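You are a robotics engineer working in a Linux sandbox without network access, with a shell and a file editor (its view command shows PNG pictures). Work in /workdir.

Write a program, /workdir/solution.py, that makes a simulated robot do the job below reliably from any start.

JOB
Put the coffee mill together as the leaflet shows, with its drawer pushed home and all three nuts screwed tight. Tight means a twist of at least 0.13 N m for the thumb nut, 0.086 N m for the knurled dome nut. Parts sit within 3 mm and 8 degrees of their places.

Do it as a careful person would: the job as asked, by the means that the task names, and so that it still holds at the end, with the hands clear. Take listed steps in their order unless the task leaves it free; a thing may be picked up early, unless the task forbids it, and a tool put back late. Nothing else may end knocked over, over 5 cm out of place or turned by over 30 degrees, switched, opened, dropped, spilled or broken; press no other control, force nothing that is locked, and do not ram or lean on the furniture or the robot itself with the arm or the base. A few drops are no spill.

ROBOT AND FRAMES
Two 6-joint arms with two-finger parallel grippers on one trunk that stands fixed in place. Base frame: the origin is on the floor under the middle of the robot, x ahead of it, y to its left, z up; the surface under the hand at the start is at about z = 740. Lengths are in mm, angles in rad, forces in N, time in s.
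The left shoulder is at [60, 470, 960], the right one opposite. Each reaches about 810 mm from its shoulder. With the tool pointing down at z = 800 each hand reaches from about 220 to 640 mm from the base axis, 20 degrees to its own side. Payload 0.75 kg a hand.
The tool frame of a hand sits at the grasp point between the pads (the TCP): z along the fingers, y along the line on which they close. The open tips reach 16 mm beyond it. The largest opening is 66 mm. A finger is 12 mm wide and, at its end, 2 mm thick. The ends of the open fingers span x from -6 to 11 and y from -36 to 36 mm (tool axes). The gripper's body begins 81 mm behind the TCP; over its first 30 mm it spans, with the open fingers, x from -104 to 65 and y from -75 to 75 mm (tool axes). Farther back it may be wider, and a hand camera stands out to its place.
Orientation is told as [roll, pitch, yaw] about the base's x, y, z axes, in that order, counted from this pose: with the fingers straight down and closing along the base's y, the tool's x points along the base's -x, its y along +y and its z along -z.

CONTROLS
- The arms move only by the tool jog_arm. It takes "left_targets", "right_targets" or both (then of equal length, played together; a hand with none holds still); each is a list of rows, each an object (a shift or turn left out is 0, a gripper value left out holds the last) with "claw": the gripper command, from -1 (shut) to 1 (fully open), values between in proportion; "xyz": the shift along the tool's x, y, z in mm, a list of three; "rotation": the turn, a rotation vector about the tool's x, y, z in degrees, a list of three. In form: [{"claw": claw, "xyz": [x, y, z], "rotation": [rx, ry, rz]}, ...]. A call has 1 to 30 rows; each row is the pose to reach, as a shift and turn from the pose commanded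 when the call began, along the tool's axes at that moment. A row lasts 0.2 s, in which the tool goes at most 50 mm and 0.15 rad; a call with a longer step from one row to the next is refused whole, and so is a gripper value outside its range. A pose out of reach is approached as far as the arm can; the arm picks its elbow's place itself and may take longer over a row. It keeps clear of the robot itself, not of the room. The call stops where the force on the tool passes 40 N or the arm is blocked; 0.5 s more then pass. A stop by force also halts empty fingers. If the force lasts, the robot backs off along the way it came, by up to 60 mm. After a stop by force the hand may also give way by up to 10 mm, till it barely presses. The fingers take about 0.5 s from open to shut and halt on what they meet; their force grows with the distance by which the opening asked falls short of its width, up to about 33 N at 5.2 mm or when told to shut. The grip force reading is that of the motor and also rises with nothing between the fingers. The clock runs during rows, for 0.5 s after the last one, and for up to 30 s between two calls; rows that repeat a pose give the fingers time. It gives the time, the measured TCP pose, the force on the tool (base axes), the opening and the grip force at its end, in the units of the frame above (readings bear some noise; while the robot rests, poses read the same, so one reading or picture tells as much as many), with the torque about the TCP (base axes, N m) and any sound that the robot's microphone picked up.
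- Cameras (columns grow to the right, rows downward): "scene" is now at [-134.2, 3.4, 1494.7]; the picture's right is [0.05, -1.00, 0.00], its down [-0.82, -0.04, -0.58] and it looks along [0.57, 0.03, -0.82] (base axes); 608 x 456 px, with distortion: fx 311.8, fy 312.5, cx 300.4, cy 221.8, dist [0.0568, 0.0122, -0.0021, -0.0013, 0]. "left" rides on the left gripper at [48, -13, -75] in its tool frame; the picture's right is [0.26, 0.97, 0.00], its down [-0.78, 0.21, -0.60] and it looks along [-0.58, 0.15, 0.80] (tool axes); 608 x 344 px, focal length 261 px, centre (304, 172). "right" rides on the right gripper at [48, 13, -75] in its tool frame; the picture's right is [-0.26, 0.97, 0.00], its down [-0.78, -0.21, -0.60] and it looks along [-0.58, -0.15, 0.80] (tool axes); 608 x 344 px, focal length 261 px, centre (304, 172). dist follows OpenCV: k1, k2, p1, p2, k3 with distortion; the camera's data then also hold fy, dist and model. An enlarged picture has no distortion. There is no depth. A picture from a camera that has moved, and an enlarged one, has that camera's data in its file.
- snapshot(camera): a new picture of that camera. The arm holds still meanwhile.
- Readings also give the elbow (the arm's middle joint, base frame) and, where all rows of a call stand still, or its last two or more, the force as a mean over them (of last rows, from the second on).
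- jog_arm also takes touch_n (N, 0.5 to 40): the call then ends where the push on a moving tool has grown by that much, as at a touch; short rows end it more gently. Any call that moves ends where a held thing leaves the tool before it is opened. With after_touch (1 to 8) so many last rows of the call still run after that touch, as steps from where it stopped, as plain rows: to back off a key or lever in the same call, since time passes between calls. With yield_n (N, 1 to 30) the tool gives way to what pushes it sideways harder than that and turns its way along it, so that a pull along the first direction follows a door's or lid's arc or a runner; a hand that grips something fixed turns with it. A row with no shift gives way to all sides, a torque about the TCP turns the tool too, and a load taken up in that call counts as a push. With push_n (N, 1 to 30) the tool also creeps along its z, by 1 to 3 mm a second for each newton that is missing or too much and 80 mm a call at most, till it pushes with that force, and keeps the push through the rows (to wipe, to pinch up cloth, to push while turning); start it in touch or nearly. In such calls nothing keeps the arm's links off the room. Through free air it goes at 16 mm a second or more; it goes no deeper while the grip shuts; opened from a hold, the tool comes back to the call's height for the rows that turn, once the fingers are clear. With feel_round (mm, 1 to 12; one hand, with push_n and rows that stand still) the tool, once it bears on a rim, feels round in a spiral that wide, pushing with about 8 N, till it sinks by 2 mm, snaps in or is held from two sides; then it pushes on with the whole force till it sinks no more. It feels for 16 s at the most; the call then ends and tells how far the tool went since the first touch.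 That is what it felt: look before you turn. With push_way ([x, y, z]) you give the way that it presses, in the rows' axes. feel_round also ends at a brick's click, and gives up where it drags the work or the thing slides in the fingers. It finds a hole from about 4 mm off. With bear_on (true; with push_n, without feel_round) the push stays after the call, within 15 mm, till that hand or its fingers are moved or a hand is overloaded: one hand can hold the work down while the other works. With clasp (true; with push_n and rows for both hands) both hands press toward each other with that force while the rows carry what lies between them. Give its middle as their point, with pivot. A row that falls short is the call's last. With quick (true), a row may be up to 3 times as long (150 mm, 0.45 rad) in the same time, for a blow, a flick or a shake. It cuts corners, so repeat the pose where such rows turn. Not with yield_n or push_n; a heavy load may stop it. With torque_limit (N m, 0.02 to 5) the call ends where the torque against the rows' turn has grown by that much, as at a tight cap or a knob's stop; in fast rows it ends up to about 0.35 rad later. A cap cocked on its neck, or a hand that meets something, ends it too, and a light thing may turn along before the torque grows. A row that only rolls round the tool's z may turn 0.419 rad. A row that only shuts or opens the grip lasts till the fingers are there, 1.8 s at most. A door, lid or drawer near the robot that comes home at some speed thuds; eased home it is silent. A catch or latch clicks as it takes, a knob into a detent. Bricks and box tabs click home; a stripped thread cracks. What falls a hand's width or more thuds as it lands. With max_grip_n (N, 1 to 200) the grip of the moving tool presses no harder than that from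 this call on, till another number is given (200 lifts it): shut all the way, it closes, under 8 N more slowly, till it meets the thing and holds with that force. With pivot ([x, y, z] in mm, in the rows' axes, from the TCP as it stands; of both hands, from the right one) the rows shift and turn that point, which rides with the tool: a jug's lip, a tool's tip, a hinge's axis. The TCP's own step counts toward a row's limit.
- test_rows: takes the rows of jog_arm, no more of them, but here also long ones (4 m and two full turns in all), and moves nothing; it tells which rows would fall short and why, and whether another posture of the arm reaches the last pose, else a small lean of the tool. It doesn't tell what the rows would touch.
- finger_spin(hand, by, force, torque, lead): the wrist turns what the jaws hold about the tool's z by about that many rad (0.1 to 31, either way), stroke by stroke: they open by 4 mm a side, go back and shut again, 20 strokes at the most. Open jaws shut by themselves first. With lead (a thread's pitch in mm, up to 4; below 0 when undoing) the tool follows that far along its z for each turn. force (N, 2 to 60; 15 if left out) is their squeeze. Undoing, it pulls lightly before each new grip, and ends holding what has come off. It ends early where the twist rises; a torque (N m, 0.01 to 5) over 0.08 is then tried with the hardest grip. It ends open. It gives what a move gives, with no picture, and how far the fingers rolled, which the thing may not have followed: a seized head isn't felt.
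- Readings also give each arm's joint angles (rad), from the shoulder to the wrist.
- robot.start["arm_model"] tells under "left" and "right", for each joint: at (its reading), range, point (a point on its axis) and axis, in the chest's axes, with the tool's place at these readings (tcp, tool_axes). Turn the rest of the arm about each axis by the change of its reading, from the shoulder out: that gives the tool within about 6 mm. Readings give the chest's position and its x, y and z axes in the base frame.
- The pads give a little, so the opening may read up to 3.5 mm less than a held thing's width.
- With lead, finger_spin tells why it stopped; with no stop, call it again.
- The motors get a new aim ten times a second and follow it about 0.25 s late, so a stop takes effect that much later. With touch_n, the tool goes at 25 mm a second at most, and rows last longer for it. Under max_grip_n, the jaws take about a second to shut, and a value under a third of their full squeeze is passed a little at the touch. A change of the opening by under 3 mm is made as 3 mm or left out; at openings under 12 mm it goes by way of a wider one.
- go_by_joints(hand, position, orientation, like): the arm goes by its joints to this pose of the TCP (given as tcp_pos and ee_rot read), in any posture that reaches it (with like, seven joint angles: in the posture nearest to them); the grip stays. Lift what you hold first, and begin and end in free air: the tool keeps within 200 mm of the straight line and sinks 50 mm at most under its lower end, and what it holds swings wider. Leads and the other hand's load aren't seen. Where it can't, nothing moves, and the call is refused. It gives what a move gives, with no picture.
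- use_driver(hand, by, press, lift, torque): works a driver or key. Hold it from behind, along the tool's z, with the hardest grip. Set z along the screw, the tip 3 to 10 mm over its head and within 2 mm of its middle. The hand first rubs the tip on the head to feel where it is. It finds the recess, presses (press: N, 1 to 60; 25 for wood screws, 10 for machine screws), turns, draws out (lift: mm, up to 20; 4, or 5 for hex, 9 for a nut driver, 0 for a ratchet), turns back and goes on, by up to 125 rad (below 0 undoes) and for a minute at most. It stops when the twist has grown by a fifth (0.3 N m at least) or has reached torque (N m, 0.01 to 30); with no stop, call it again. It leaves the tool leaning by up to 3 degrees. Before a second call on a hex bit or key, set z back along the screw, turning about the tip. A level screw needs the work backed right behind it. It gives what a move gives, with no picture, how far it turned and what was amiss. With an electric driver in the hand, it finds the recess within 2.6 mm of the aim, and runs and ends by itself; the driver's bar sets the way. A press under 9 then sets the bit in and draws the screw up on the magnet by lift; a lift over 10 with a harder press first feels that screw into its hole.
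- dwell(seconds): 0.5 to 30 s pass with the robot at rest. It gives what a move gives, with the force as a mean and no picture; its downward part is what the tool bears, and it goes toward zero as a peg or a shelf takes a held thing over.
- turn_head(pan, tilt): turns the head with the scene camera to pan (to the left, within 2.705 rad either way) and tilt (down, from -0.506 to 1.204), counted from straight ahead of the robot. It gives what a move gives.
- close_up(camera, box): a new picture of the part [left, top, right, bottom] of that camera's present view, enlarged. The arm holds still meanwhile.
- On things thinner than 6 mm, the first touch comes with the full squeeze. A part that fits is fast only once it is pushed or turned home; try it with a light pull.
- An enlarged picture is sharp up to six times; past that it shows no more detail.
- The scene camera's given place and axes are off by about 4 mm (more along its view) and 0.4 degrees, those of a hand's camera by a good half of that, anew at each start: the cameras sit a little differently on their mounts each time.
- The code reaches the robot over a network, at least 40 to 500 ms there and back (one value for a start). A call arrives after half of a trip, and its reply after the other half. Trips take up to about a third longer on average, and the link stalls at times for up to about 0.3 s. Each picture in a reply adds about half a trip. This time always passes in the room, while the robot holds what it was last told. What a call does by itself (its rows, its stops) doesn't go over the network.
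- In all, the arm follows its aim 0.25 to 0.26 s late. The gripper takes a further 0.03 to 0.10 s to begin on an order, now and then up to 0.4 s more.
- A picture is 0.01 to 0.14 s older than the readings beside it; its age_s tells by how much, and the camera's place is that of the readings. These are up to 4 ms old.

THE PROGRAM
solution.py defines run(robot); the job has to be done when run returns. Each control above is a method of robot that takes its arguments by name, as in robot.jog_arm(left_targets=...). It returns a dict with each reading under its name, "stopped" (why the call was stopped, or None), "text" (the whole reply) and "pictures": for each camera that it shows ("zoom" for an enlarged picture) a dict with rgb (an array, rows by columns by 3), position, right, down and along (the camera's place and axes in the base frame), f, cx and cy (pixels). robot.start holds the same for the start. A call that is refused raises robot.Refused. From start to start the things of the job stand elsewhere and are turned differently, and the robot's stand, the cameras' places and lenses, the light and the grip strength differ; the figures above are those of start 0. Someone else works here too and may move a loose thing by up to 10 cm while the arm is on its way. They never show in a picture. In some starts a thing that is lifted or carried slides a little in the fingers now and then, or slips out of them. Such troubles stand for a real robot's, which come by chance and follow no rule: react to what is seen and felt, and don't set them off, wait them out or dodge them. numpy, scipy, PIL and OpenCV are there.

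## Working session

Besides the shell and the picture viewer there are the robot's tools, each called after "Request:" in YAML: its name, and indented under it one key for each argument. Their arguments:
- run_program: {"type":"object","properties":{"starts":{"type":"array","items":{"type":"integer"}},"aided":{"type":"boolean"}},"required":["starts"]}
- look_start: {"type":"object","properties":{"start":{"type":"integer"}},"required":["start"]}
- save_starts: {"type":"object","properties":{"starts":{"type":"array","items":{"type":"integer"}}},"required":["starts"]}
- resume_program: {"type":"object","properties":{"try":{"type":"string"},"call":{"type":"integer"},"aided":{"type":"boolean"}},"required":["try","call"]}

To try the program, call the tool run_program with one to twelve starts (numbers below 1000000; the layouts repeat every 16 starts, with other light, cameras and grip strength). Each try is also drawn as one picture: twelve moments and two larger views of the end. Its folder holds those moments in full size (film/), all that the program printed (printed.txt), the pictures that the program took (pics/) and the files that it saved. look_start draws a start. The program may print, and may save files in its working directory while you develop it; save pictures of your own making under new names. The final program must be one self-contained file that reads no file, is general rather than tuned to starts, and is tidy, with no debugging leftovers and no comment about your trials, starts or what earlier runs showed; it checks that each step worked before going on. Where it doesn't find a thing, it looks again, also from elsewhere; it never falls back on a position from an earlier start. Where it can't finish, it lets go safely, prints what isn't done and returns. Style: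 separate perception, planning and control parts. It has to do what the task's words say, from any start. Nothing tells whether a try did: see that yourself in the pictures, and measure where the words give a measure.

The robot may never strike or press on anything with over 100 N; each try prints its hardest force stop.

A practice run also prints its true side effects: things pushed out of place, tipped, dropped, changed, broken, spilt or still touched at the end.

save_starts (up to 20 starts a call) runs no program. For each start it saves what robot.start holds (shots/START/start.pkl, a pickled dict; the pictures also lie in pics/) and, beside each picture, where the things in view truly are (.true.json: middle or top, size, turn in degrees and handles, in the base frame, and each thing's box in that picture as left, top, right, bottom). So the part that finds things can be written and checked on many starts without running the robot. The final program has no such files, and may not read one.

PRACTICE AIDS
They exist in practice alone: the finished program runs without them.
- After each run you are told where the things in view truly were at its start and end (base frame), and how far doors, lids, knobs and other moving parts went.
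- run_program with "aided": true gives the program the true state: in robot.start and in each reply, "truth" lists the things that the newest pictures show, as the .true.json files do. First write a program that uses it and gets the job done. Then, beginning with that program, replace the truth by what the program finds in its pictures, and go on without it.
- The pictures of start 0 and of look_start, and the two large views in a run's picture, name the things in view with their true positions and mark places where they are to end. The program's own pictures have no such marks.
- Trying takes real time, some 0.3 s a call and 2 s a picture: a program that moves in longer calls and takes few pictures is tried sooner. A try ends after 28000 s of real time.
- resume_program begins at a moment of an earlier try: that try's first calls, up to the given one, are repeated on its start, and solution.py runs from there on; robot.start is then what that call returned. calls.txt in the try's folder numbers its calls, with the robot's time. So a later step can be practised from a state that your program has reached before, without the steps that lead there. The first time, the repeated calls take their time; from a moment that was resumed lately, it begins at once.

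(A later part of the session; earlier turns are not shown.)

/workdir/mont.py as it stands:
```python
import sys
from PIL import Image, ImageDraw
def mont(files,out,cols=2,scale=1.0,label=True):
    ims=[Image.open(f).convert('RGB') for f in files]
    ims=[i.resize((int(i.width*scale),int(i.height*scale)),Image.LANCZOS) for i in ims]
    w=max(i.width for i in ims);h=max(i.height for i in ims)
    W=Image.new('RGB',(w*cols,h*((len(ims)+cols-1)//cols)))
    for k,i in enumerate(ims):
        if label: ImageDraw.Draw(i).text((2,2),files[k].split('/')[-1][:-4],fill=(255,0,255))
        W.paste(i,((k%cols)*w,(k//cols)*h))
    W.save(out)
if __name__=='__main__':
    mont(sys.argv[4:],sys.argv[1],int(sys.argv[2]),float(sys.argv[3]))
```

Request:
run_program:
  starts: [1,6]
  aided: true

```text
start 1: the program ran to its end; ended at 322 s after 235 calls; force stops 0; side effects: none; picture: runs/017_start1/film.png
truly, at the start (base frame, mm): coffee mill box middle [585.0, 14.0, 791.0], turned 80.0 degrees; mill drawer middle [500.0, 296.0, 769.0], turned 143.0 degrees; ring burr middle [492.0, 176.0, 762.0], turned -5.0 degrees; burr spindle middle [667.0, 184.0, 804.0], turned -90.0 degrees; mill hopper middle [655.0, -205.0, 776.0], turned -90.0 degrees; mill crank middle [423.0, -264.0, 758.0], turned 24.0 degrees; thumb nut middle [553.0, -165.0, 758.0], turned -104.0 degrees; thumb nut middle [494.0, -156.0, 758.0], turned 69.0 degrees; knurled dome nut middle [576.0, -355.0, 750.0], turned -166.0 degrees; burr board middle [597.0, 229.0, 752.0], turned -90.0 degrees
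truly, at the end (base frame, mm): coffee mill box middle [297.0, -78.0, 791.0], turned 179.0 degrees; mill drawer middle [296.0, -49.0, 769.0], turned 179.0 degrees; ring burr middle [297.0, -78.0, 827.0], turned 59.0 degrees; burr spindle middle [297.0, -78.0, 855.0], turned -110.0 degrees; mill hopper middle [296.0, -79.0, 853.0], turned -135.0 degrees; mill crank middle [423.0, -264.0, 758.0], turned 24.0 degrees; thumb nut middle [553.0, -165.0, 758.0], turned -104.0 degrees; thumb nut middle [494.0, -156.0, 758.0], turned 69.0 degrees; knurled dome nut middle [576.0, -355.0, 750.0], turned -166.0 degrees; hopper board middle [595.0, -205.0, 745.0], turned -90.0 degrees
r 0.59 n563 [ 0.8 -0.2 -0.3 -0.1 -0.2 -0.2]
  held [ 0.71  0.22  0.03 -0.03  0.44 -0.17] 21.4
  [58] box 0.47 n52 [ 6.1  0.6 -0.2 -0.  -0.   0. ]
  [59] hopper 0.56 n445 [-0.1  0.  -0.  -0.1  0.2  0. ]
  feed 54.0 [ 0.04  0.28 53.82  0.12 -0.05  0.01] [-0.3  0.3  1.1]
  [60] box 0.55 n47 [-0.1  0.5 -0.9 -0.  -0.1  0.4]
  [61] hopper 0.56 n500 [ 0.1 -0.  -0.  -0.1 -0.2 -0. ]
  feed 51.5 [-0.51  0.99 50.39  0.12 -0.03 -0.25] [-0.1 -0.1  1. ]
  feed 49.0 [-0.89  0.28 48.01  0.07 -0.06 -0.04] [-0.5  1.7  1. ]
  feed 48.0 [-0.89  0.38 47.81  0.07 -0.06 -0.05] [-1.5 -0.9  0.4]
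  feed 47.5 [-0.97  0.5  47.41  0.1  -0.09 -0.08] [-2.3 -6.  -1.1]
  feed 47.5 [-0.53  0.73 47.02  0.17 -0.16 -0.14] [-1.8 -5.3 -0.2]
  feed 47.5 [-0.19  0.59 46.63  0.08 -0.24 -0.04] [1.8 2.5 0.2]
  feed 44.0 [ 0.47 -0.36 44.93  0.1  -0.1   0.01] [-0.8 -3.5  0.9]
  feed 41.0 [ 1.18  0.48 39.25 -0.08 -0.07  0.02] [1.3 1.6 1.6]
  feed 26.0 [ 0.93  1.32 23.89  0.69 -0.11  0.04] [-1.4 -3.9  0.5]
  [62] box 0.62 n84 [ 1.1 -0.   0.2  0.1 -0.4  0.1]
  [63] hopper 0.54 n494 [-0.1  0.1 -0.   0.1  0.2 -0. ]
  feed 23.5 [-0.31  0.68 22.08  0.44 -0.19 -0.48] [-1.3 -2.8 -0.8]
  feed 21.0 [-2.22 -0.38 21.56  0.19  0.24 -0.19] [0.9 2.7 1. ]
  feed 20.0 [-1.56  1.16 19.46  0.37  0.22 -0.2 ] [1.6 3.3 0.3]
  feed 19.5 [-0.61  0.74 18.67  0.32  0.11 -0.07] [ 0.3 -0.7 -0.3]
  feed 19.5 [ 0.45  0.88 18.28  0.42  0.01 -0.05] [-1.6 -3.8 -1.4]
  feed 19.5 [-0.32 -1.45 21.    0.09  0.01 -0.14] [-1.8 -8.5 -0.7]
  feed 16.0 [ 0.61 -0.75 15.84 -0.09 -0.12  0.18] [0.9 4.2 0.4]
  feed 13.0 [ 0.8  -0.14 12.93  0.22 -0.03  0.12] [ 1.1 -0.6  1. ]
  down [0.28 0.32 1.12 0.16 0.06 0.17] [-0.6 -0.7  5.7]
  [64] box 0.60 n133 [ 0.1 -0.  -0.1 -0.1  0.  -0.1]
  [65] hopper 0.58 n463 [-0.3 -0.1  0.1 -0.2  0.4 -0.1]
  seen [ 0.53  0.54  1.35  0.29 -0.29  0.15] [-0.6 -0.7  5.7]
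  [66] box 0.57 n253 [ 0.2  0.  -0.5 -0.1  0.  -0.1]
  [67] hopper 0.64 n424 [-0.7 -0.7  1.2 -0.3  0.5  0.3]
== SAVED hopper call 234
  TRUE coffee mill box [297.0, -78.0, 791.0] 179.0 0 {}
  TRUE mill drawer [296.0, -49.0, 769.0] 179.0 0 {}
  TRUE ring burr [297.0, -78.0, 827.0] 59.0 0 {}
  TRUE burr spindle [297.0, -78.0, 855.0] -110.0 0 {}
  TRUE mill hopper [296.0, -79.0, 853.0] -135.0 0 {}
  TRUE mill crank [423.0, -264.0, 758.0] 24.0 0 {}
  TRUE thumb nut [553.0, -165.0, 758.0] -104.0 0 {}
  TRUE thumb nut [494.0, -156.0, 758.0] 69.0 0 {}
  TRUE knurled dome nut [576.0, -355.0, 750.0] -166.0 0 {}
  TRUE hopper board [595.0, -205.0, 745.0] -90.0 0 {}

start 6: the program crashed; ended at 287 s after 163 calls; force stops 0; side effects: mill spindle is still touched; picture: runs/017_start6/film.png
truly, at the start (base frame, mm): coffee mill box middle [520.0, 8.0, 791.0], turned -92.0 degrees; mill drawer middle [459.0, 285.0, 769.0], turned -27.0 degrees; ring burr middle [562.0, 181.0, 762.0], turned 32.0 degrees; burr spindle middle [626.0, 194.0, 804.0], turned -86.0 degrees; mill hopper middle [613.0, -192.0, 776.0], turned 100.0 degrees; mill crank middle [472.0, -266.0, 768.0], turned 86.0 degrees; thumb nut middle [521.0, -129.0, 758.0], turned 50.0 degrees; thumb nut middle [476.0, -138.0, 758.0], turned -129.0 degrees; knurled dome nut middle [401.0, -288.0, 750.0], turned 174.0 degrees; hopper board middle [545.0, -205.0, 745.0], turned -90.0 degrees; burr board middle [554.0, 235.0, 752.0], turned -86.0 degrees
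truly, at the end (base frame, mm): coffee mill box middle [303.0, -78.0, 791.0], turned -178.0 degrees; mill drawer middle [301.0, -49.0, 769.0], turned -178.0 degrees; ring burr middle [303.0, -79.0, 827.0], turned -58.0 degrees; burr spindle middle [303.0, -81.0, 855.0], turned -125.0 degrees; mill hopper middle [613.0, -192.0, 776.0], turned 100.0 degrees; mill crank middle [472.0, -266.0, 768.0], turned 86.0 degrees; thumb nut middle [521.0, -129.0, 758.0], turned 50.0 degrees; thumb nut middle [476.0, -138.0, 758.0], turned -129.0 degrees; knurled dome nut middle [401.0, -288.0, 750.0], turned 174.0 degrees; hopper board middle [545.0, -205.0, 745.0], turned -90.0 degrees; burr board middle [552.0, 236.0, 752.0], turned -87.0 degrees
 [ 0.47 -0.34 18.79 -0.22  0.35 -0.21] [  5.3 -10.7  -2.3]
  feed 14.0 [ 0.29 -0.61 15.95  0.33  0.47  0.25] [  5.8 -12.3  -1.1]
  feed 9.0 [-0.28  1.79 15.91  0.92  0.71  0.3 ] [-4.6 10.7  9.2]
  feed 6.0 [-1.55  5.67 15.65  1.44  0.72  0.32] [-5.2  9.4 15.8]
  feed 4.5 [-1.96  6.21 15.66  1.66  0.3   0.23] [-5.2  8.2 18.3]
  feed 19.0 [ 0.14 -0.63 19.17 -0.35 -0.37 -0.22] [ 1.7 -1.8 -7.2]
  [44] box 0.64 n235 [-0.4  0.8 -0.5  0.1  0.1 -0.1]
  [45] spindle 0.21 n56 [-1.2  2.8 -0.3  2.3  0.9 -0.4]
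  feed 16.5 [-0.43  1.09 19.22  0.07 -0.02 -0.04] [  7.6 -14.3  -3.7]
  feed 14.0 [-0.06  0.1  16.06  0.32  0.15  0.01] [  6.4 -13.8  -3.2]
  feed 9.0 [-0.69  2.26 15.78  0.57  0.37 -0.2 ] [-3.8  9.2 10.5]
  feed 6.0 [-1.91  5.56 15.58  1.43  0.67 -0.14] [ 0.6 -1.2 16.5]
  feed 4.5 [-1.91  5.69 15.54  1.16  0.61 -0.15] [-2.9  6.2 18.8]
  feed 19.0 [ 0.18 -0.99 18.34 -0.89 -0.13 -0.12] [ 0.1 -1.2 -6.5]
  [46] box 0.68 n231 [-0.  -0.1 -0.1  0.  -0.   0.1]
  [47] spindle 0.23 n49 [-0.4  1.5  0.6  1.4  0.3  0.1]
  feed 16.5 [-0.75 -0.26 20.12 -0.25  0.17 -0.04] [  6.4 -14.4  -3.2]
  feed 14.0 [ 0.17 -0.22 15.49  0.47  0.07  0.26] [  6.1 -14.5  -3.1]
  feed 9.0 [-1.53  3.89 15.35  1.12  0.32  0.31] [-4.5  9.6 11.8]
  feed 6.0 [-1.82  4.81 15.16  1.23  0.35  0.31] [-1.7  6.  16.1]
  feed 4.5 [-2.04  5.68 15.08  1.39  0.39  0.03] [-2.8  7.9 20. ]
  feed 19.0 [-0.65  0.3  18.42 -0.17  0.08 -0.14] [  7.7 -15.6  -4. ]
  [48] box 0.66 n225 [-0.1  0.2  0.1 -0.   0.   0. ]
  [49] spindle 0.18 n53 [-1.2  2.8  0.1  2.3  1.  -0.1]
  feed 16.5 [-0.58  0.28 18.21  0.12  0.27 -0.17] [  8.8 -15.7  -3.8]
  feed 14.0 [-0.48  0.27 17.61  0.12  0.27 -0.17] [  6.5 -11.6  -2.3]
  feed 9.0 [-0.88  3.62 14.79  0.98  0.36  0.13] [-2.1  7.  11.6]
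  feed 6.0 [-1.62  4.75 14.68  0.98  0.36  0.13] [-4.7  6.9 13.9]
  feed 4.5 [-2.    6.23 13.74  1.45  0.58  0.18] [ 0.3 -1.6 21.2]
Traceback (most recent call last):
  File "solution.py", line 6, in run
    job.fit_part(STEPS[k])
    ~~~~~~~~~~~~^^^^^^^^^^
  File "/workdir/src/h_job.py", line 218, in fit_part
    self.enter(hand, step, place, gate)
    ~~~~~~~~~~^^^^^^^^^^^^^^^^^^^^^^^^^
  File "/workdir/src/h_job.py", line 212, in enter
    raise Trouble(f"the {step.name} does not go in")
<run_path>.Trouble: the spindle does not go in
```

```bash
cd /workdir; sed -n '/PICK ring/,$p' runs/017_start6/printed.txt | head -64 | cut -c1-110; echo; sed -n '/PICK spindle/,/PICK hopper/p' runs/017_start1/printed.txt | cut -c1-110 | grep -v feed
```

```text
PICK ring left 25 6.4
  [20] ring 0.81 n293 [ 2.3  2.2  0.5  0.2 -0.1 -0.7]
  [21] ring 0.81 n351 [-0.1  0.1 -0.2  0.1  0.1  0.2]
  at grip [ 0.52 -0.02 -0.33 -0.08  0.01  0.14]
  opening 43.6 [ 0.52  1.18 -0.34  0.02  0.18  0.47] 22.6
  [22] ring 0.79 n355 [ 0.5 -0.1 -0.2 -0.1 -0.1 -0.1]
  held [-0.06 -0.11 -0.11  0.08 -0.13  0.22] 43.6
  [23] box 0.64 n162 [ 2.4  0.7  0.8  0.1 -0.1  0. ]
  [24] ring 0.76 n187 [-0.   0.7 -5.2  1.5  0.2  0.2]
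  feed 21.0 [-2.71 -0.29 21.37  0.18  0.14  0.29] [ 0.5 -1.4  2.6]
  [25] box 0.64 n136 [ 0.2  0.3 -0.6  0.1 -0.1  0.1]
  [26] ring 0.76 n304 [ 0.  -0.1 -0.1 -0.   0.   0.1]
  feed 18.5 [ 0.72 -1.13 14.   -0.57 -0.39  0.09] [-3.9  8.4  0.8]
  feed 16.0 [ 0.26 -0.11 14.33 -0.22 -0.09 -0.16] [  7.1 -12.6  -4.6]
  feed 11.0 [-0.26  0.2  12.46  0.13  0.21  0.  ] [  8.1 -13.7  -4.4]
  feed 8.0 [ 0.09 -0.35 10.27  0.24  0.21  0.12] [  6.5 -13.   -3.6]
  feed 6.5 [ 0.92 -0.54  3.96  0.35  0.11 -0.14] [-3.2  5.9  1.3]
  down [ 0.1   0.67  0.34  0.17  0.07 -0.17] [-8.5 19.4  4. ]
  [27] box 0.74 n71 [-0.2 -0.2 -0.3 -0.1 -0.   0.1]
  [28] ring 0.79 n238 [-0.   0.  -0.   0.1  0.  -0. ]
  seen [-0.1   0.51  0.54  0.01  0.07 -0.29] [-8.5 19.4  4. ]
  [29] box 0.78 n150 [ 0.2  0.1  0.1 -0.   0.  -0.2]
  [30] ring 0.76 n113 [ 0.  -0.6  0.6  0.   0.   0. ]
== SAVED ring call 95
PICK spindle left 25 2.1
  [31] spindle 0.53 n176 [ 2.5  1.5 -0.  -0.1  0.1 -8.3]
  [32] spindle 0.57 n209 [-0.2  0.  -0.8  0.1  0.  -3. ]
  at grip [ 0.41  0.26  0.72  0.17  0.31 -0.11]
  opening 9.2 [ 1.4  -0.13  1.03  0.06  0.02  0.05] 23.2
  [33] spindle 0.10 n65 [-1.2  0.8 -0.6  0.4  0.7 -0. ]
  held [ 0.12  0.05  0.73 -0.1  -0.35 -0.08] 9.2
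  [34] box 0.57 n207 [-0.4 -1.7  1.6 -0.1 -0.  -0.2]
  [35] spindle 0.14 n68 [-0.8  2.5 -1.   1.9  0.6 -0.2]
  feed 34.0 [ 0.51 -0.86 33.8  -0.15 -0.4  -0.06] [-2.1  1.4  1.3]
  [36] box 0.54 n249 [-0.2  1.2 -0.4  0.3  0.2  0.5]
  [37] spindle 0.15 n70 [-1.2  2.9 -0.5  2.5  1.  -0.4]
  feed 31.5 [ 0.57 -0.72 30.28 -0.06 -0.14 -0.16] [-2.7  8.1  0.8]
  feed 29.0 [ 0.25 -0.33 29.49  0.03 -0.01 -0.22] [ 0.8 -0.4  2.7]
  feed 24.0 [ 0.37 -0.87 21.14 -0.47 -0.12 -0.22] [-1.2  3.5  1.2]
  feed 19.0 [-0.57  0.11 21.09  0.1   0.21  0.05] [  7.1 -13.7  -2.5]
  [38] box 0.64 n232 [-0.5  0.3  0.   0.   0.2  0.3]
  [39] spindle 0.26 n59 [-1.7  3.2 -1.1  2.2  1.1 -0.5]
  feed 16.5 [-0.64  0.21 17.49  0.58  0.48  0.15] [  7.2 -13.2  -2.1]
  feed 14.0 [-0.17  0.64 17.5   0.74  0.3   0.29] [-0.4  2.5  4.5]
  feed 9.0 [-0.83  3.73 17.43  1.1   0.49  0.  ] [-5.9 11.   9. ]
  feed 6.0 [-1.56  4.78 17.06  1.33  0.54  0.06] [-3.6  8.5 15. ]
  feed 4.5 [-1.98  6.66 17.15  1.38  0.55  0.06] [-4.5 11.1 19. ]
  feed 19.0 [ 0.39 -0.12 21.21 -0.15  0.09 -0.01] [  7.5 -15.4  -3. ]
  [40] box 0.65 n234 [-0.3 -0.1  0.   0.   0.   0. ]
  [41] spindle 0.22 n57 [-0.9  2.7 -0.8  2.1  0.6 -0.3]
  feed 16.5 [-0.1  -0.22 19.44  0.17  0.2   0.04] [  5.6 -12.3  -2. ]
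  feed 14.0 [-0.55 -0.26 16.76  0.42  0.1   0.21] [-5.7  9.9  5.9]
  feed 9.0 [-2.16  3.7  16.6   0.91  0.26  0.23] [-3.5  8.6  9.8]
  feed 6.0 [-2.45  5.69 16.37  1.61  0.27  0.06] [-2.4  3.  15.4]
  feed 4.5 [-2.69  5.92 16.18  1.63  0.44  0.13] [ 1.6 -0.9 21.3]
  feed 19.0 [-0.28  0.01 20.59 -0.33  0.35 -0.14] [  5.9 -10.1  -2.9]
  [42] box 0.67 n227 [ 0.5 -0.7  0.2 -0.1  0.   0.1]
  [43] spindle 0.25 n55 [-0.8  1.2 -1.   0.5  0.4 -0.1]
  feed 16.5 [ 0.47 -0.34 18.79 -0.22  0.35 -0.21] [  5.3 -10.7  -2.3]
  feed 14.0 [ 0.29 -0.61 15.95  0.33  0.47  0.25] [  5.8 -12.3  -1.1]
  feed 9.0 [-0.28  1.79 15.91  0.92  0.71  0.3 ] [-4.6 10.7  9.2]
  feed 6.0 [-1.55  5.67 15.65  1.44  0.72  0.32] [-5.2  9.4 15.8]
  feed 4.5 [-1.96  6.21 15.66  1.66  0.3   0.23] [-5.2  8.2 18.3]
  feed 19.0 [ 0.14 -0.63 19.17 -0.35 -0.37 -0.22] [ 1.7 -1.8 -7.2]

PICK spindle left 30 3.5
  [34] spindle 0.59 n168 [  2.6  -1.8   0.1   0.5  -0.  -10.6]
  [35] spindle 0.61 n204 [ 0.6  0.3 -0.2  0.   0.1 -2.7]
  at grip [-0.04 -0.64  0.62  0.22  0.42 -0.2 ]
  opening 9.0 [ 0.89 -1.15  0.95  0.05  0.11 -0.12] 33.1
  [36] spindle 0.54 n65 [ 2.1 -1.7 -0.5 -1.6 -1.9  0.2]
  held [-1.8   0.3   2.29 -0.44 -2.94 -0.19] 9.0
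  [37] box 0.62 n229 [-0.8  0.9  0.5  0.   0.3  0.2]
  [38] spindle 0.49 n63 [ 0.7 -0.8 -0.5 -0.6 -0.5 -0.1]
  [39] box 0.58 n276 [-0.3  0.1 -0.2  0.1  0.2 -0.1]
  [40] spindle 0.50 n63 [ 1.4 -1.9 -0.6 -1.9 -1.3  0.1]
  [41] box 0.61 n281 [-0.2  0.2  0.2  0.2  0.2  0.1]
  [42] spindle 0.54 n58 [-0.5  1.6 -0.1  2.2  0.8 -0.7]
  [43] box 0.65 n288 [ 0.1 -0.4 -0.1 -0.3 -0.4 -0.1]
  [44] spindle 0.48 n62 [ 0.5 -0.4 -0.5 -0.1 -0.3  0.2]
  [45] box 0.65 n289 [ 0.3 -0.1 -0.4 -0.1 -0.2  0.1]
  [46] spindle 0.47 n60 [ 0.2 -0.3 -0.  -0.1 -0.1  0.4]
  [47] box 0.67 n283 [ 0.2 -0.2  0.2 -0.1 -0.  -0.1]
  [48] spindle 0.50 n61 [ 0.4 -0.2 -0.2 -0.2 -0.4 -0.1]
  [49] box 0.68 n280 [ 0.   0.1 -0.1 -0.  -0.  -0. ]
  [50] spindle 0.50 n63 [-2.6  3.3  1.3  3.7  2.6 -0.8]
  down [ 0.03 -0.44 -3.23 -0.12  0.07  0.07] [-0.4  1.2  1.7]
  [51] box 0.72 n231 [ 0.1 -0.1  0.3  0.1 -0.   0.1]
  [52] spindle 0.56 n34 [ 0.2 -0.8  0.3 -0.8 -0.4  0.3]
  seen [-0.21  0.1  -3.32  0.81  0.4   0.35] [-0.4  1.2  1.7]
  [53] box 0.72 n265 [-0.4  0.3 -0.5  0.1  0.1 -0. ]
  [54] spindle 0.52 n107 [-0.6  0.1 -2.5 -0.3 -0.3 -0.6]
== SAVED spindle call 188
PICK hopper right -30 3.7
```

```bash
cd /workdir; python3 mont.py pics/m1.png 2 1 runs/017_start6/fits/{033,035}.png runs/017_start1/fits/{036,038,040,052,054,061}.png
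```

```text
(no output)
```

View /workdir/pics/m1.png

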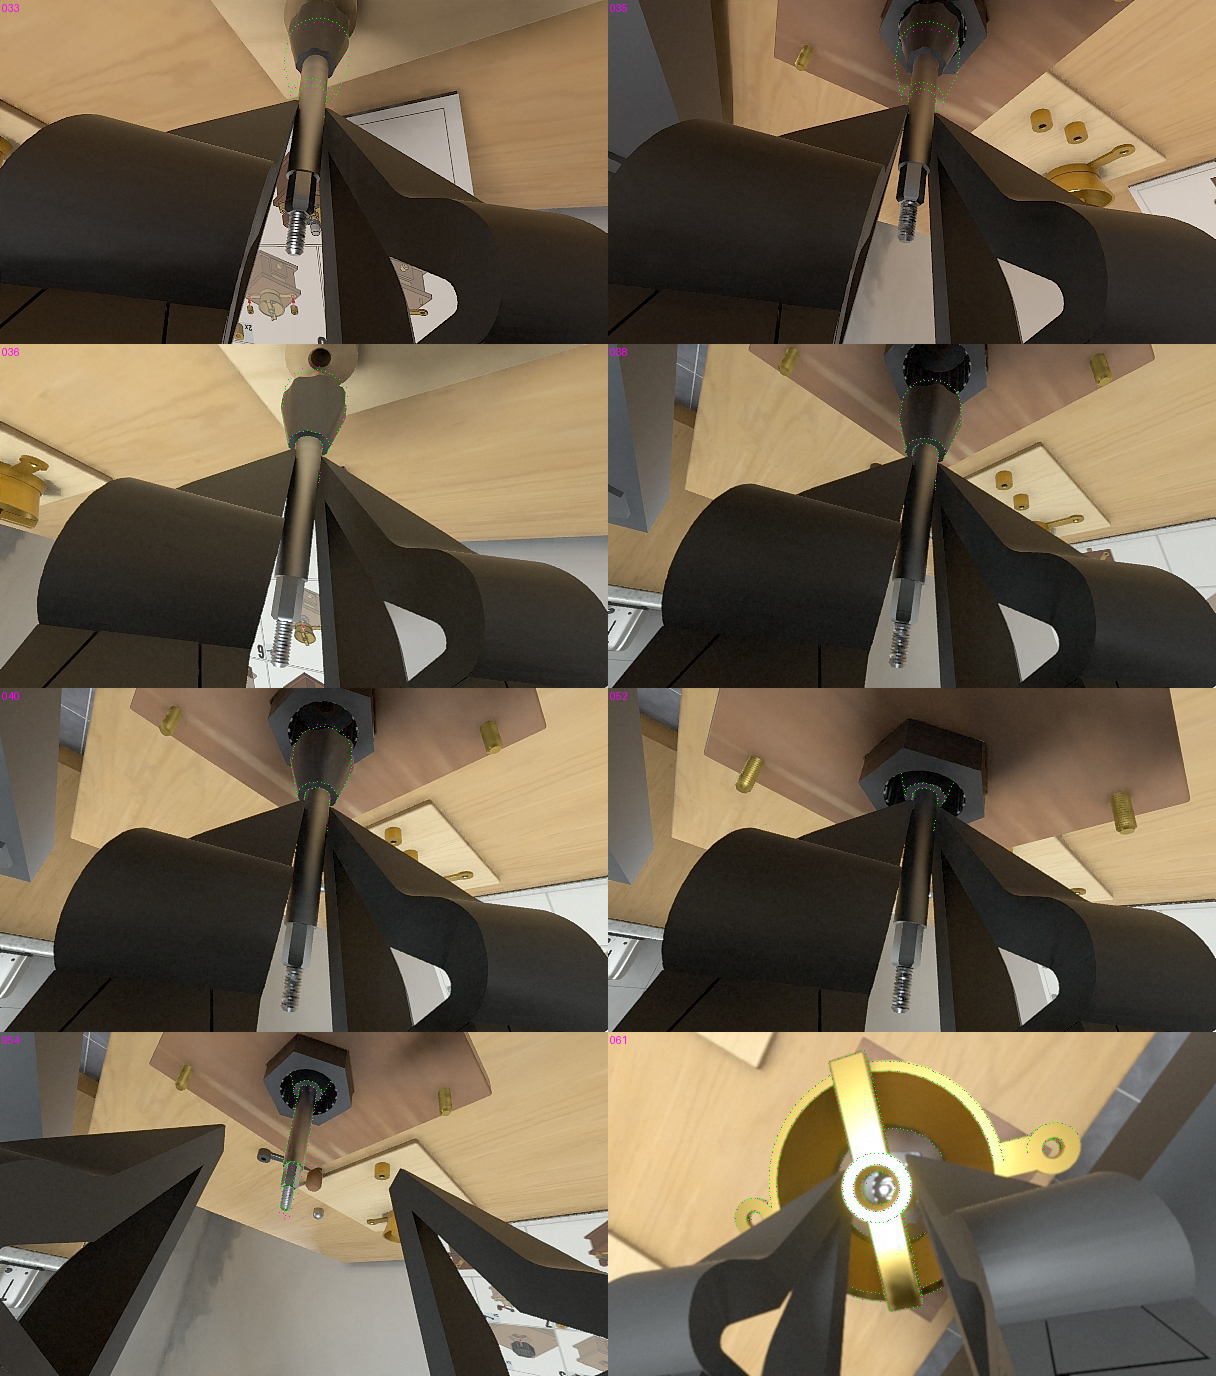

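```bash
cd /workdir; sed -n 1,200p dev/viz.py | grep -n "def \|\"\"\"" ; ls runs/017_start1/pics | grep png | tr '\n' ' '; cat runs/017_start1/pics/$(ls runs/017_start1/pics | grep json | sed -n 40p) | head -c 600
```

```text
5:def load(path):
8:def draw(view,bodies,screens=(),scale=2,gamma=0.7,spacing=3,img=None,col=(0,255,0)):
16:def sheet(imgs,out,cols=2):
22:def coarse(view,mesh,T,reach=80,cov=None,rolls=(-3,0,3),scales=(1,)):
35:def fit_params(build,P,free,views,poses,covs=None,reaches=(8,6,4,3,3,2),priors=None,sig=3.0,verbose=True):
36:    """joint fit of shape parameters and one pose per view"""
61:def read_pose(r,h): return pose_of(Rotation.from_euler('xyz',r[h+'_ee_rot']).as_matrix(),r[h+'_tcp_pos'])@TOOL_DOWN
62:def row_pose(row): return shift(row.get('xyz',[0,0,0]))@spin(np.radians(row.get('rotation',[0,0,0])))
63:def fit_groups(build,P,free,views,args,group,poses,covs,priors,reaches=(4,4,3,3,2,2),sig=3.0,keep=None):
000_left.png 000_right.png 000_scene.png 001_zoom.png 003_zoom.png 007_scene.png 008_zoom.png 009_zoom.png 010_zoom.png 011_zoom.png 012_zoom.png 013_zoom.png 016_zoom.png 020_zoom.png 024_zoom.png 026_zoom.png 040_zoom.png 044_zoom.png 047_zoom.png 055_zoom.png 059_zoom.png 062_zoom.png 074_zoom.png 077_zoom.png 080_zoom.png 089_zoom.png 098_zoom.png 103_zoom.png 105_zoom.png 107_zoom.png 118_zoom.png 120_zoom.png 124_zoom.png 130_zoom.png 135_zoom.png 137_zoom.png 139_zoom.png 146_zoom.png 149_zoom.png 152_zoom.png 163_zoom.png 172_zoom.png 184_zoom.png 193_zoom.png 205_zoom.png 214_zoom.png 219_zoom.png 224_zoom.png 226_zoom.png 236_zoom.png 239_zoom.png 242_zoom.png 254_zoom.png 264_zoom.png 269_zoom.png 270_scene.png {"position": [250.5, -14.7, 943.9], "right": [0.778, 0.6269, -0.0406], "down": [0.3253, -0.3468, 0.8798], "along": [0.5375, -0.6976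, -0.4738], "f": 261.2, "cx": 304.0, "cy": 172.0, "age_s": 0.035}
```

```bash
cd /workdir; sed -n 40,100p dev/viz.py
```

```text
        for k in free:
            Q=dict(P); Q[k]+=0.01; D.append((build(Q).corners-m.corners)/0.01)
        D=np.array(D); rows=[]; offs=[]; strs=[]
        N=n+6*len(views); K=np.zeros((N,N)); st=np.zeros(N)
        K[:n,:n]=np.eye(n)/sig**2; st[:n]=[P[k]-P0[k] for k in free]
        for i,(v,T) in enumerate(zip(views,poses)):
            o=Outline(v,[(m,T)],spacing=2.5,most=2000); of,s=o.edges_near(reach); L=o.leverage(T[:3,3])
            e=m.edges[o.edges]; dp=D[:,e[:,0]]*(1-o.shares)[None,:,None]+D[:,e[:,1]]*o.shares[None,:,None]
            J=np.zeros((len(o),N)); J[:,:n]=np.einsum('kni,ni->nk',dp@T[:3,:3].T,L[:,:3]); J[:,n+6*i:n+6*i+6]=L
            rows.append(J);offs.append(of);strs.append(s)
            K[n+6*i:n+6*i+6,n+6*i:n+6*i+6]=np.linalg.inv(covs[i] if covs else doubt(10,5)); st[n+6*i:n+6*i+6]=gap(priors[i],T)
        J=np.concatenate(rows);of=np.concatenate(offs);s=np.concatenate(strs); x=np.zeros(N)
        for w in np.geomspace(reach/1.5,max(.6,reach/6),8):
            mi=of-(J@x)[:,None]; W=s*np.exp(-.5*(mi/w)**2); W=W/(W.sum(1,keepdims=True)+.15)*(0.25/(w*w+.3))
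            H=J.T@(J*W.sum(1,keepdims=True))+K; x=np.linalg.solve(H,J.T@(W*of).sum(1)-K@st)
        for j,k in enumerate(free): P[k]+=x[j]
        poses=[moved(T,x[n+6*i:n+6*i+6]) for i,T in enumerate(poses)]
    C=np.linalg.inv(H)
    if verbose: print(' '.join(f'{k}={P[k]:.2f}({C[j,j]**.5:.2f})' for j,k in enumerate(free)), '| score %.2f'%(s*np.exp(-.5*mi**2)).max(1).mean())
    return P,poses
exec(open('/workdir/src/e_kin.py').read())
def read_pose(r,h): return pose_of(Rotation.from_euler('xyz',r[h+'_ee_rot']).as_matrix(),r[h+'_tcp_pos'])@TOOL_DOWN
def row_pose(row): return shift(row.get('xyz',[0,0,0]))@spin(np.radians(row.get('rotation',[0,0,0])))
def fit_groups(build,P,free,views,args,group,poses,covs,priors,reaches=(4,4,3,3,2,2),sig=3.0,keep=None):
    P=dict(P); poses=list(poses); P0=dict(P); n=len(free); N=n+6*len(poses)
    for reach in reaches:
        rows=[]; offs=[]; strs=[]; K=np.zeros((N,N)); st=np.zeros(N); cache={}
        K[:n,:n]=np.eye(n)/sig**2; st[:n]=[P[k]-P0[k] for k in free]
        for v,a,i in zip(views,args,group):
            T=poses[i]
            if a not in cache:
                m=build(P,a); cache[a]=m,np.array([(build({**P,k:P[k]+.01},a).corners-m.corners)/.01 for k in free])
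            m,D=cache[a]
            o=Outline(v,[(m,T)],spacing=2.5,most=2000); of,s=o.edges_near(reach); L=o.leverage(T[:3,3])
            e=m.edges[o.edges]; dp=D[:,e[:,0]]*(1-o.shares)[None,:,None]+D[:,e[:,1]]*o.shares[None,:,None]
            J=np.zeros((len(o),N)); J[:,:n]=np.einsum('kni,ni->nk',dp@T[:3,:3].T,L[:,:3]); J[:,n+6*i:n+6*i+6]=L
            kk=keep(apply(inverse(T),o.points)) if keep else slice(None)
            rows.append(J[kk]);offs.append(of[kk]);strs.append(s[kk])
            K[n+6*i:n+6*i+6,n+6*i:n+6*i+6]=np.linalg.inv(covs[i]); st[n+6*i:n+6*i+6]=gap(priors[i],T)
        J=np.concatenate(rows);of=np.concatenate(offs);s=np.concatenate(strs); x=np.zeros(N)
        for w in np.geomspace(reach/1.5,max(.6,reach/6),6):
            mi=of-(J@x)[:,None]; W=s*np.exp(-.5*(mi/w)**2); W=W/(W.sum(1,keepdims=True)+.15)*(0.25/(w*w+.3))
            H=J.T@(J*W.sum(1,keepdims=True))+K; x=np.linalg.solve(H,J.T@(W*of).sum(1)-K@st)
        for j,k in enumerate(free): P[k]+=x[j]
        poses=[moved(T,x[n+6*i:n+6*i+6]) for i,T in enumerate(poses)]
    C=np.linalg.inv(H)
    print(' '.join(f'{k}={P[k]:.2f}({C[j,j]**.5:.2f})' for j,k in enumerate(free)), '| score %.2f'%(s*np.exp(-.5*mi**2)).max(1).mean())
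    return P,poses
exec(open('/workdir/src/b_shapes.py').read())
```

```bash
cd /workdir && ls -la . src dev && wc -l src/*.py && cat solution.py && cat dev/lib.py
```

```text
.:
total 44
drwxr-xr-x  8 agent agent 4096 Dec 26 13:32 .
drwxr-xr-x 22 root  root  4096 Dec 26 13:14 ..
drwxr-xr-x  3 agent agent 4096 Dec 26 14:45 dev
-rw-r--r--  1 agent agent  637 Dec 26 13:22 mont.py
drwxr-xr-x  2 agent agent 4096 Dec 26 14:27 pics
drwxr-xr-x 36 agent agent 4096 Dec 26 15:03 runs
drwxr-xr-x 18 agent agent 4096 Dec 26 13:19 shots
-rw-r--r--  1 agent agent  281 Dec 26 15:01 solution.py
drwxr-xr-x  2 agent agent 4096 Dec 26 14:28 src
drwxr-xr-x  3 agent agent 4096 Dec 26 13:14 start0

dev:
total 112
drwxr-xr-x 3 agent agent 4096 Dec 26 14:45 .
drwxr-xr-x 8 agent agent 4096 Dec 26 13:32 ..
drwxr-xr-x 2 agent agent 4096 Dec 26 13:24 __pycache__
-rw-r--r-- 1 agent agent  869 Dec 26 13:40 an1.py
-rw-r--r-- 1 agent agent  983 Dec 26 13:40 an2.py
-rw-r--r-- 1 agent agent  617 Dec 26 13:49 an3.py
-rw-r--r-- 1 agent agent  899 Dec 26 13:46 an4.py
-rw-r--r-- 1 agent agent  524 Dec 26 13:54 an5.py
-rw-r--r-- 1 agent agent 1375 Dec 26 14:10 an6.py
-rw-r--r-- 1 agent agent  301 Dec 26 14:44 an7.py
-rw-r--r-- 1 agent agent  368 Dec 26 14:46 an8.py
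-rw-r--r-- 1 agent agent  980 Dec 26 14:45 an9.py
-rw-r--r-- 1 agent agent 2703 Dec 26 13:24 base.py
-rw-r--r-- 1 agent agent  731 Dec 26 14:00 col.py
-rw-r--r-- 1 agent agent 1971 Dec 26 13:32 fitbox.py
-rw-r--r-- 1 agent agent 1729 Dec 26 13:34 fitdrawer.py
-rw-r--r-- 1 agent agent 2063 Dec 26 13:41 fitfinger.py
-rw-r--r-- 1 agent agent 4514 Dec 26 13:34 fitparts.py
-rw-r--r-- 1 agent agent 1336 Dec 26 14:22 front.py
-rw-r--r-- 1 agent agent 3780 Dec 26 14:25 lib.py
-rw-r--r-- 1 agent agent 1578 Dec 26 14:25 plantest.py
-rw-r--r-- 1 agent agent 1178 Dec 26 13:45 plot.py
-rw-r--r-- 1 agent agent 1250 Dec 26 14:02 surv.py
-rw-r--r-- 1 agent agent  562 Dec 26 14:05 surv1.py
-rw-r--r-- 1 agent agent  185 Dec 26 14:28 t.py
-rw-r--r-- 1 agent agent 5783 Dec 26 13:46 viz.py

src:
total 100
drwxr-xr-x 2 agent agent  4096 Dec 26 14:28 .
drwxr-xr-x 8 agent agent  4096 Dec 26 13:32 ..
-rw-r--r-- 1 agent agent  7626 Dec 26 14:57 a_geometry.py
-rw-r--r-- 1 agent agent  5138 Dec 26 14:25 b_shapes.py
-rw-r--r-- 1 agent agent 11325 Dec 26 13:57 c_fit.py
-rw-r--r-- 1 agent agent  2965 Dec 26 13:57 d_cameras.py
-rw-r--r-- 1 agent agent 13859 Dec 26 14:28 d_survey.py
-rw-r--r-- 1 agent agent  2905 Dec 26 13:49 e_kin.py
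-rw-r--r-- 1 agent agent 12665 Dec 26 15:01 f_plan.py
-rw-r--r-- 1 agent agent 10648 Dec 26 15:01 g_hand.py
-rw-r--r-- 1 agent agent 11990 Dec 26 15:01 h_job.py
  207 src/a_geometry.py
  111 src/b_shapes.py
  217 src/c_fit.py
   51 src/d_cameras.py
  262 src/d_survey.py
   53 src/e_kin.py
  252 src/f_plan.py
  215 src/g_hand.py
  231 src/h_job.py
 1599 total
exec(open('/workdir/dev/lib.py').read())
def run(robot):
    job=Job(robot); job.get_bearings(); job.move_box(); save(job,'box')
    job.fit_drawer(STEPS[0]); save(job,'drawer')
    for k in (1,2,3):
        job.fit_part(STEPS[k])
        save(job,STEPS[k].name)
    truth(job,'')
import json, glob, pickle, sys, time, os
from PIL import Image
for _f in sorted(glob.glob('/workdir/src/*.py')): exec(compile(open(_f).read(),_f,'exec'))
np.set_printoptions(precision=2,suppress=True,linewidth=200)
def load(path):
    path=path[:-4] if path.endswith('.png') else path
    d=json.load(open(path+'.json')); d['rgb']=np.array(Image.open(path+'.png').convert('RGB')); return View(d)
def draw(view,bodies,screens=(),scale=1,gamma=0.7,spacing=3,img=None,col=(0,255,0)):
    if img is None:
        img=(255*(view.rgb/255.)**gamma).astype(np.uint8); img=cv2.resize(img,None,fx=scale,fy=scale,interpolation=cv2.INTER_CUBIC)
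    if bodies:
        o=Outline(view,bodies,screens,spacing=spacing,most=3000)
        for p in o.pixels:
            x,y=np.round((p+.5)*scale-.5).astype(int); img[y:y+(2 if scale>1.6 else 1),x:x+(2 if scale>1.6 else 1)]=col
    return img
def sheet(imgs,out,cols=2):
    h=max(i.shape[0] for i in imgs); w=max(i.shape[1] for i in imgs)
    W=np.zeros((h*((len(imgs)+cols-1)//cols),w*cols,3),np.uint8)
    for k,i in enumerate(imgs): W[(k//cols)*h:(k//cols)*h+i.shape[0],(k%cols)*w:(k%cols)*w+i.shape[1]]=i
    Image.fromarray(W).save(out)
def g6(a,b): return gap(a,b)*np.r_[1,1,1,57.3,57.3,57.3]
def true_pose(t,mesh):
    """pose from a truth item (tilt direction unknown)"""
    T=upright(*t['centre'],t['yaw']); return T@shift(-mesh.middle)
def pack(v): return dict(rgb=v.rgb,f=v.focal,cx=v.centre[0]+.5,cy=v.centre[1]+.5,right=v.pose[:3,0],down=v.pose[:3,1],along=v.pose[:3,2],position=v.pose[:3,3])
_fit_near=fit_near; LOG={'n':0,'link':None,'on':True}
def fit_near(views,shape,expected,cov,reach,screens=(),*a,**k):
    f=_fit_near(views,shape,expected,cov,reach,screens,*a,**k)
    if LOG['on']:
        LOG['n']+=1; nm=[k.name for k in KINDS.values() if k.mesh is shape[0][0]]; nm=nm[0] if nm else 'other'
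        print('  [%d] %s %.2f n%d'%(LOG['n'],nm,f.score,f.count),np.round(g6(expected,f.pose),1))
        os.makedirs('fits',exist_ok=True)
        im=draw(views[0],[(m,expected@p) for m,p in shape],screens,col=(255,0,255),spacing=9)
        Image.fromarray(draw(views[0],[(m,f.pose@p) for m,p in shape],screens,img=im,spacing=4)).save('fits/%03d.png'%LOG['n'])
    return f
_call=Link.call
def _counted(self,name,**k):
    self.count=getattr(self,'count',0)+1
    r=_call(self,name,**k)
    if r.get('truth'): self.truth=r['truth']
    if r.get('stopped'): print('  STOP',self.count,name,r['stopped'])
    for line in r['text'].split('\n'):
        if 'sound' in line or 'heard' in line: print('  SOUND',self.count,line)
    return r
Link.call=_counted
def truth(job,*names):
    T=job.link.call('snapshot',camera='scene').get('truth',[])
    for t in T:
        if any(n in t['name'] for n in names): print('  TRUE',t['name'],t['centre'],t['yaw'],t.get('tilt'),{k:v for k,v in t.items() if k not in('name','centre','yaw','tilt','size','box','foot_top_z')})
    return T
class _P(pickle.Pickler):
    def persistent_id(s,o):
        if isinstance(o,Link): return 'link'
        for n,v in globals().items():
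            if o is v and isinstance(v,(Mesh,type)): return 'g:'+n
        if isinstance(o,Kind): return 'k:'+o.name
        if isinstance(o,Mesh):
            for n,v in BOARDS.items():
                if o is v: return 'b:'+n
def save(job,tag):
    if job.bench: views,job.bench.views,job.bench.plan=job.bench.views,[],None
    with open(tag+'.pkl','wb') as f: _P(f).dump((job.link.count,job))
    job.bench.views=views
    print('== SAVED',tag,'call',job.link.count)
def restore(robot,path):
    link=Link(robot)
    class U(pickle.Unpickler):
        def persistent_load(s,p): return link if p=='link' else {'g':globals(),'k':KINDS,'b':BOARDS}[p[0]][p[2:]]
    link.count,job=U(open(path,'rb')).load()
    return job
```

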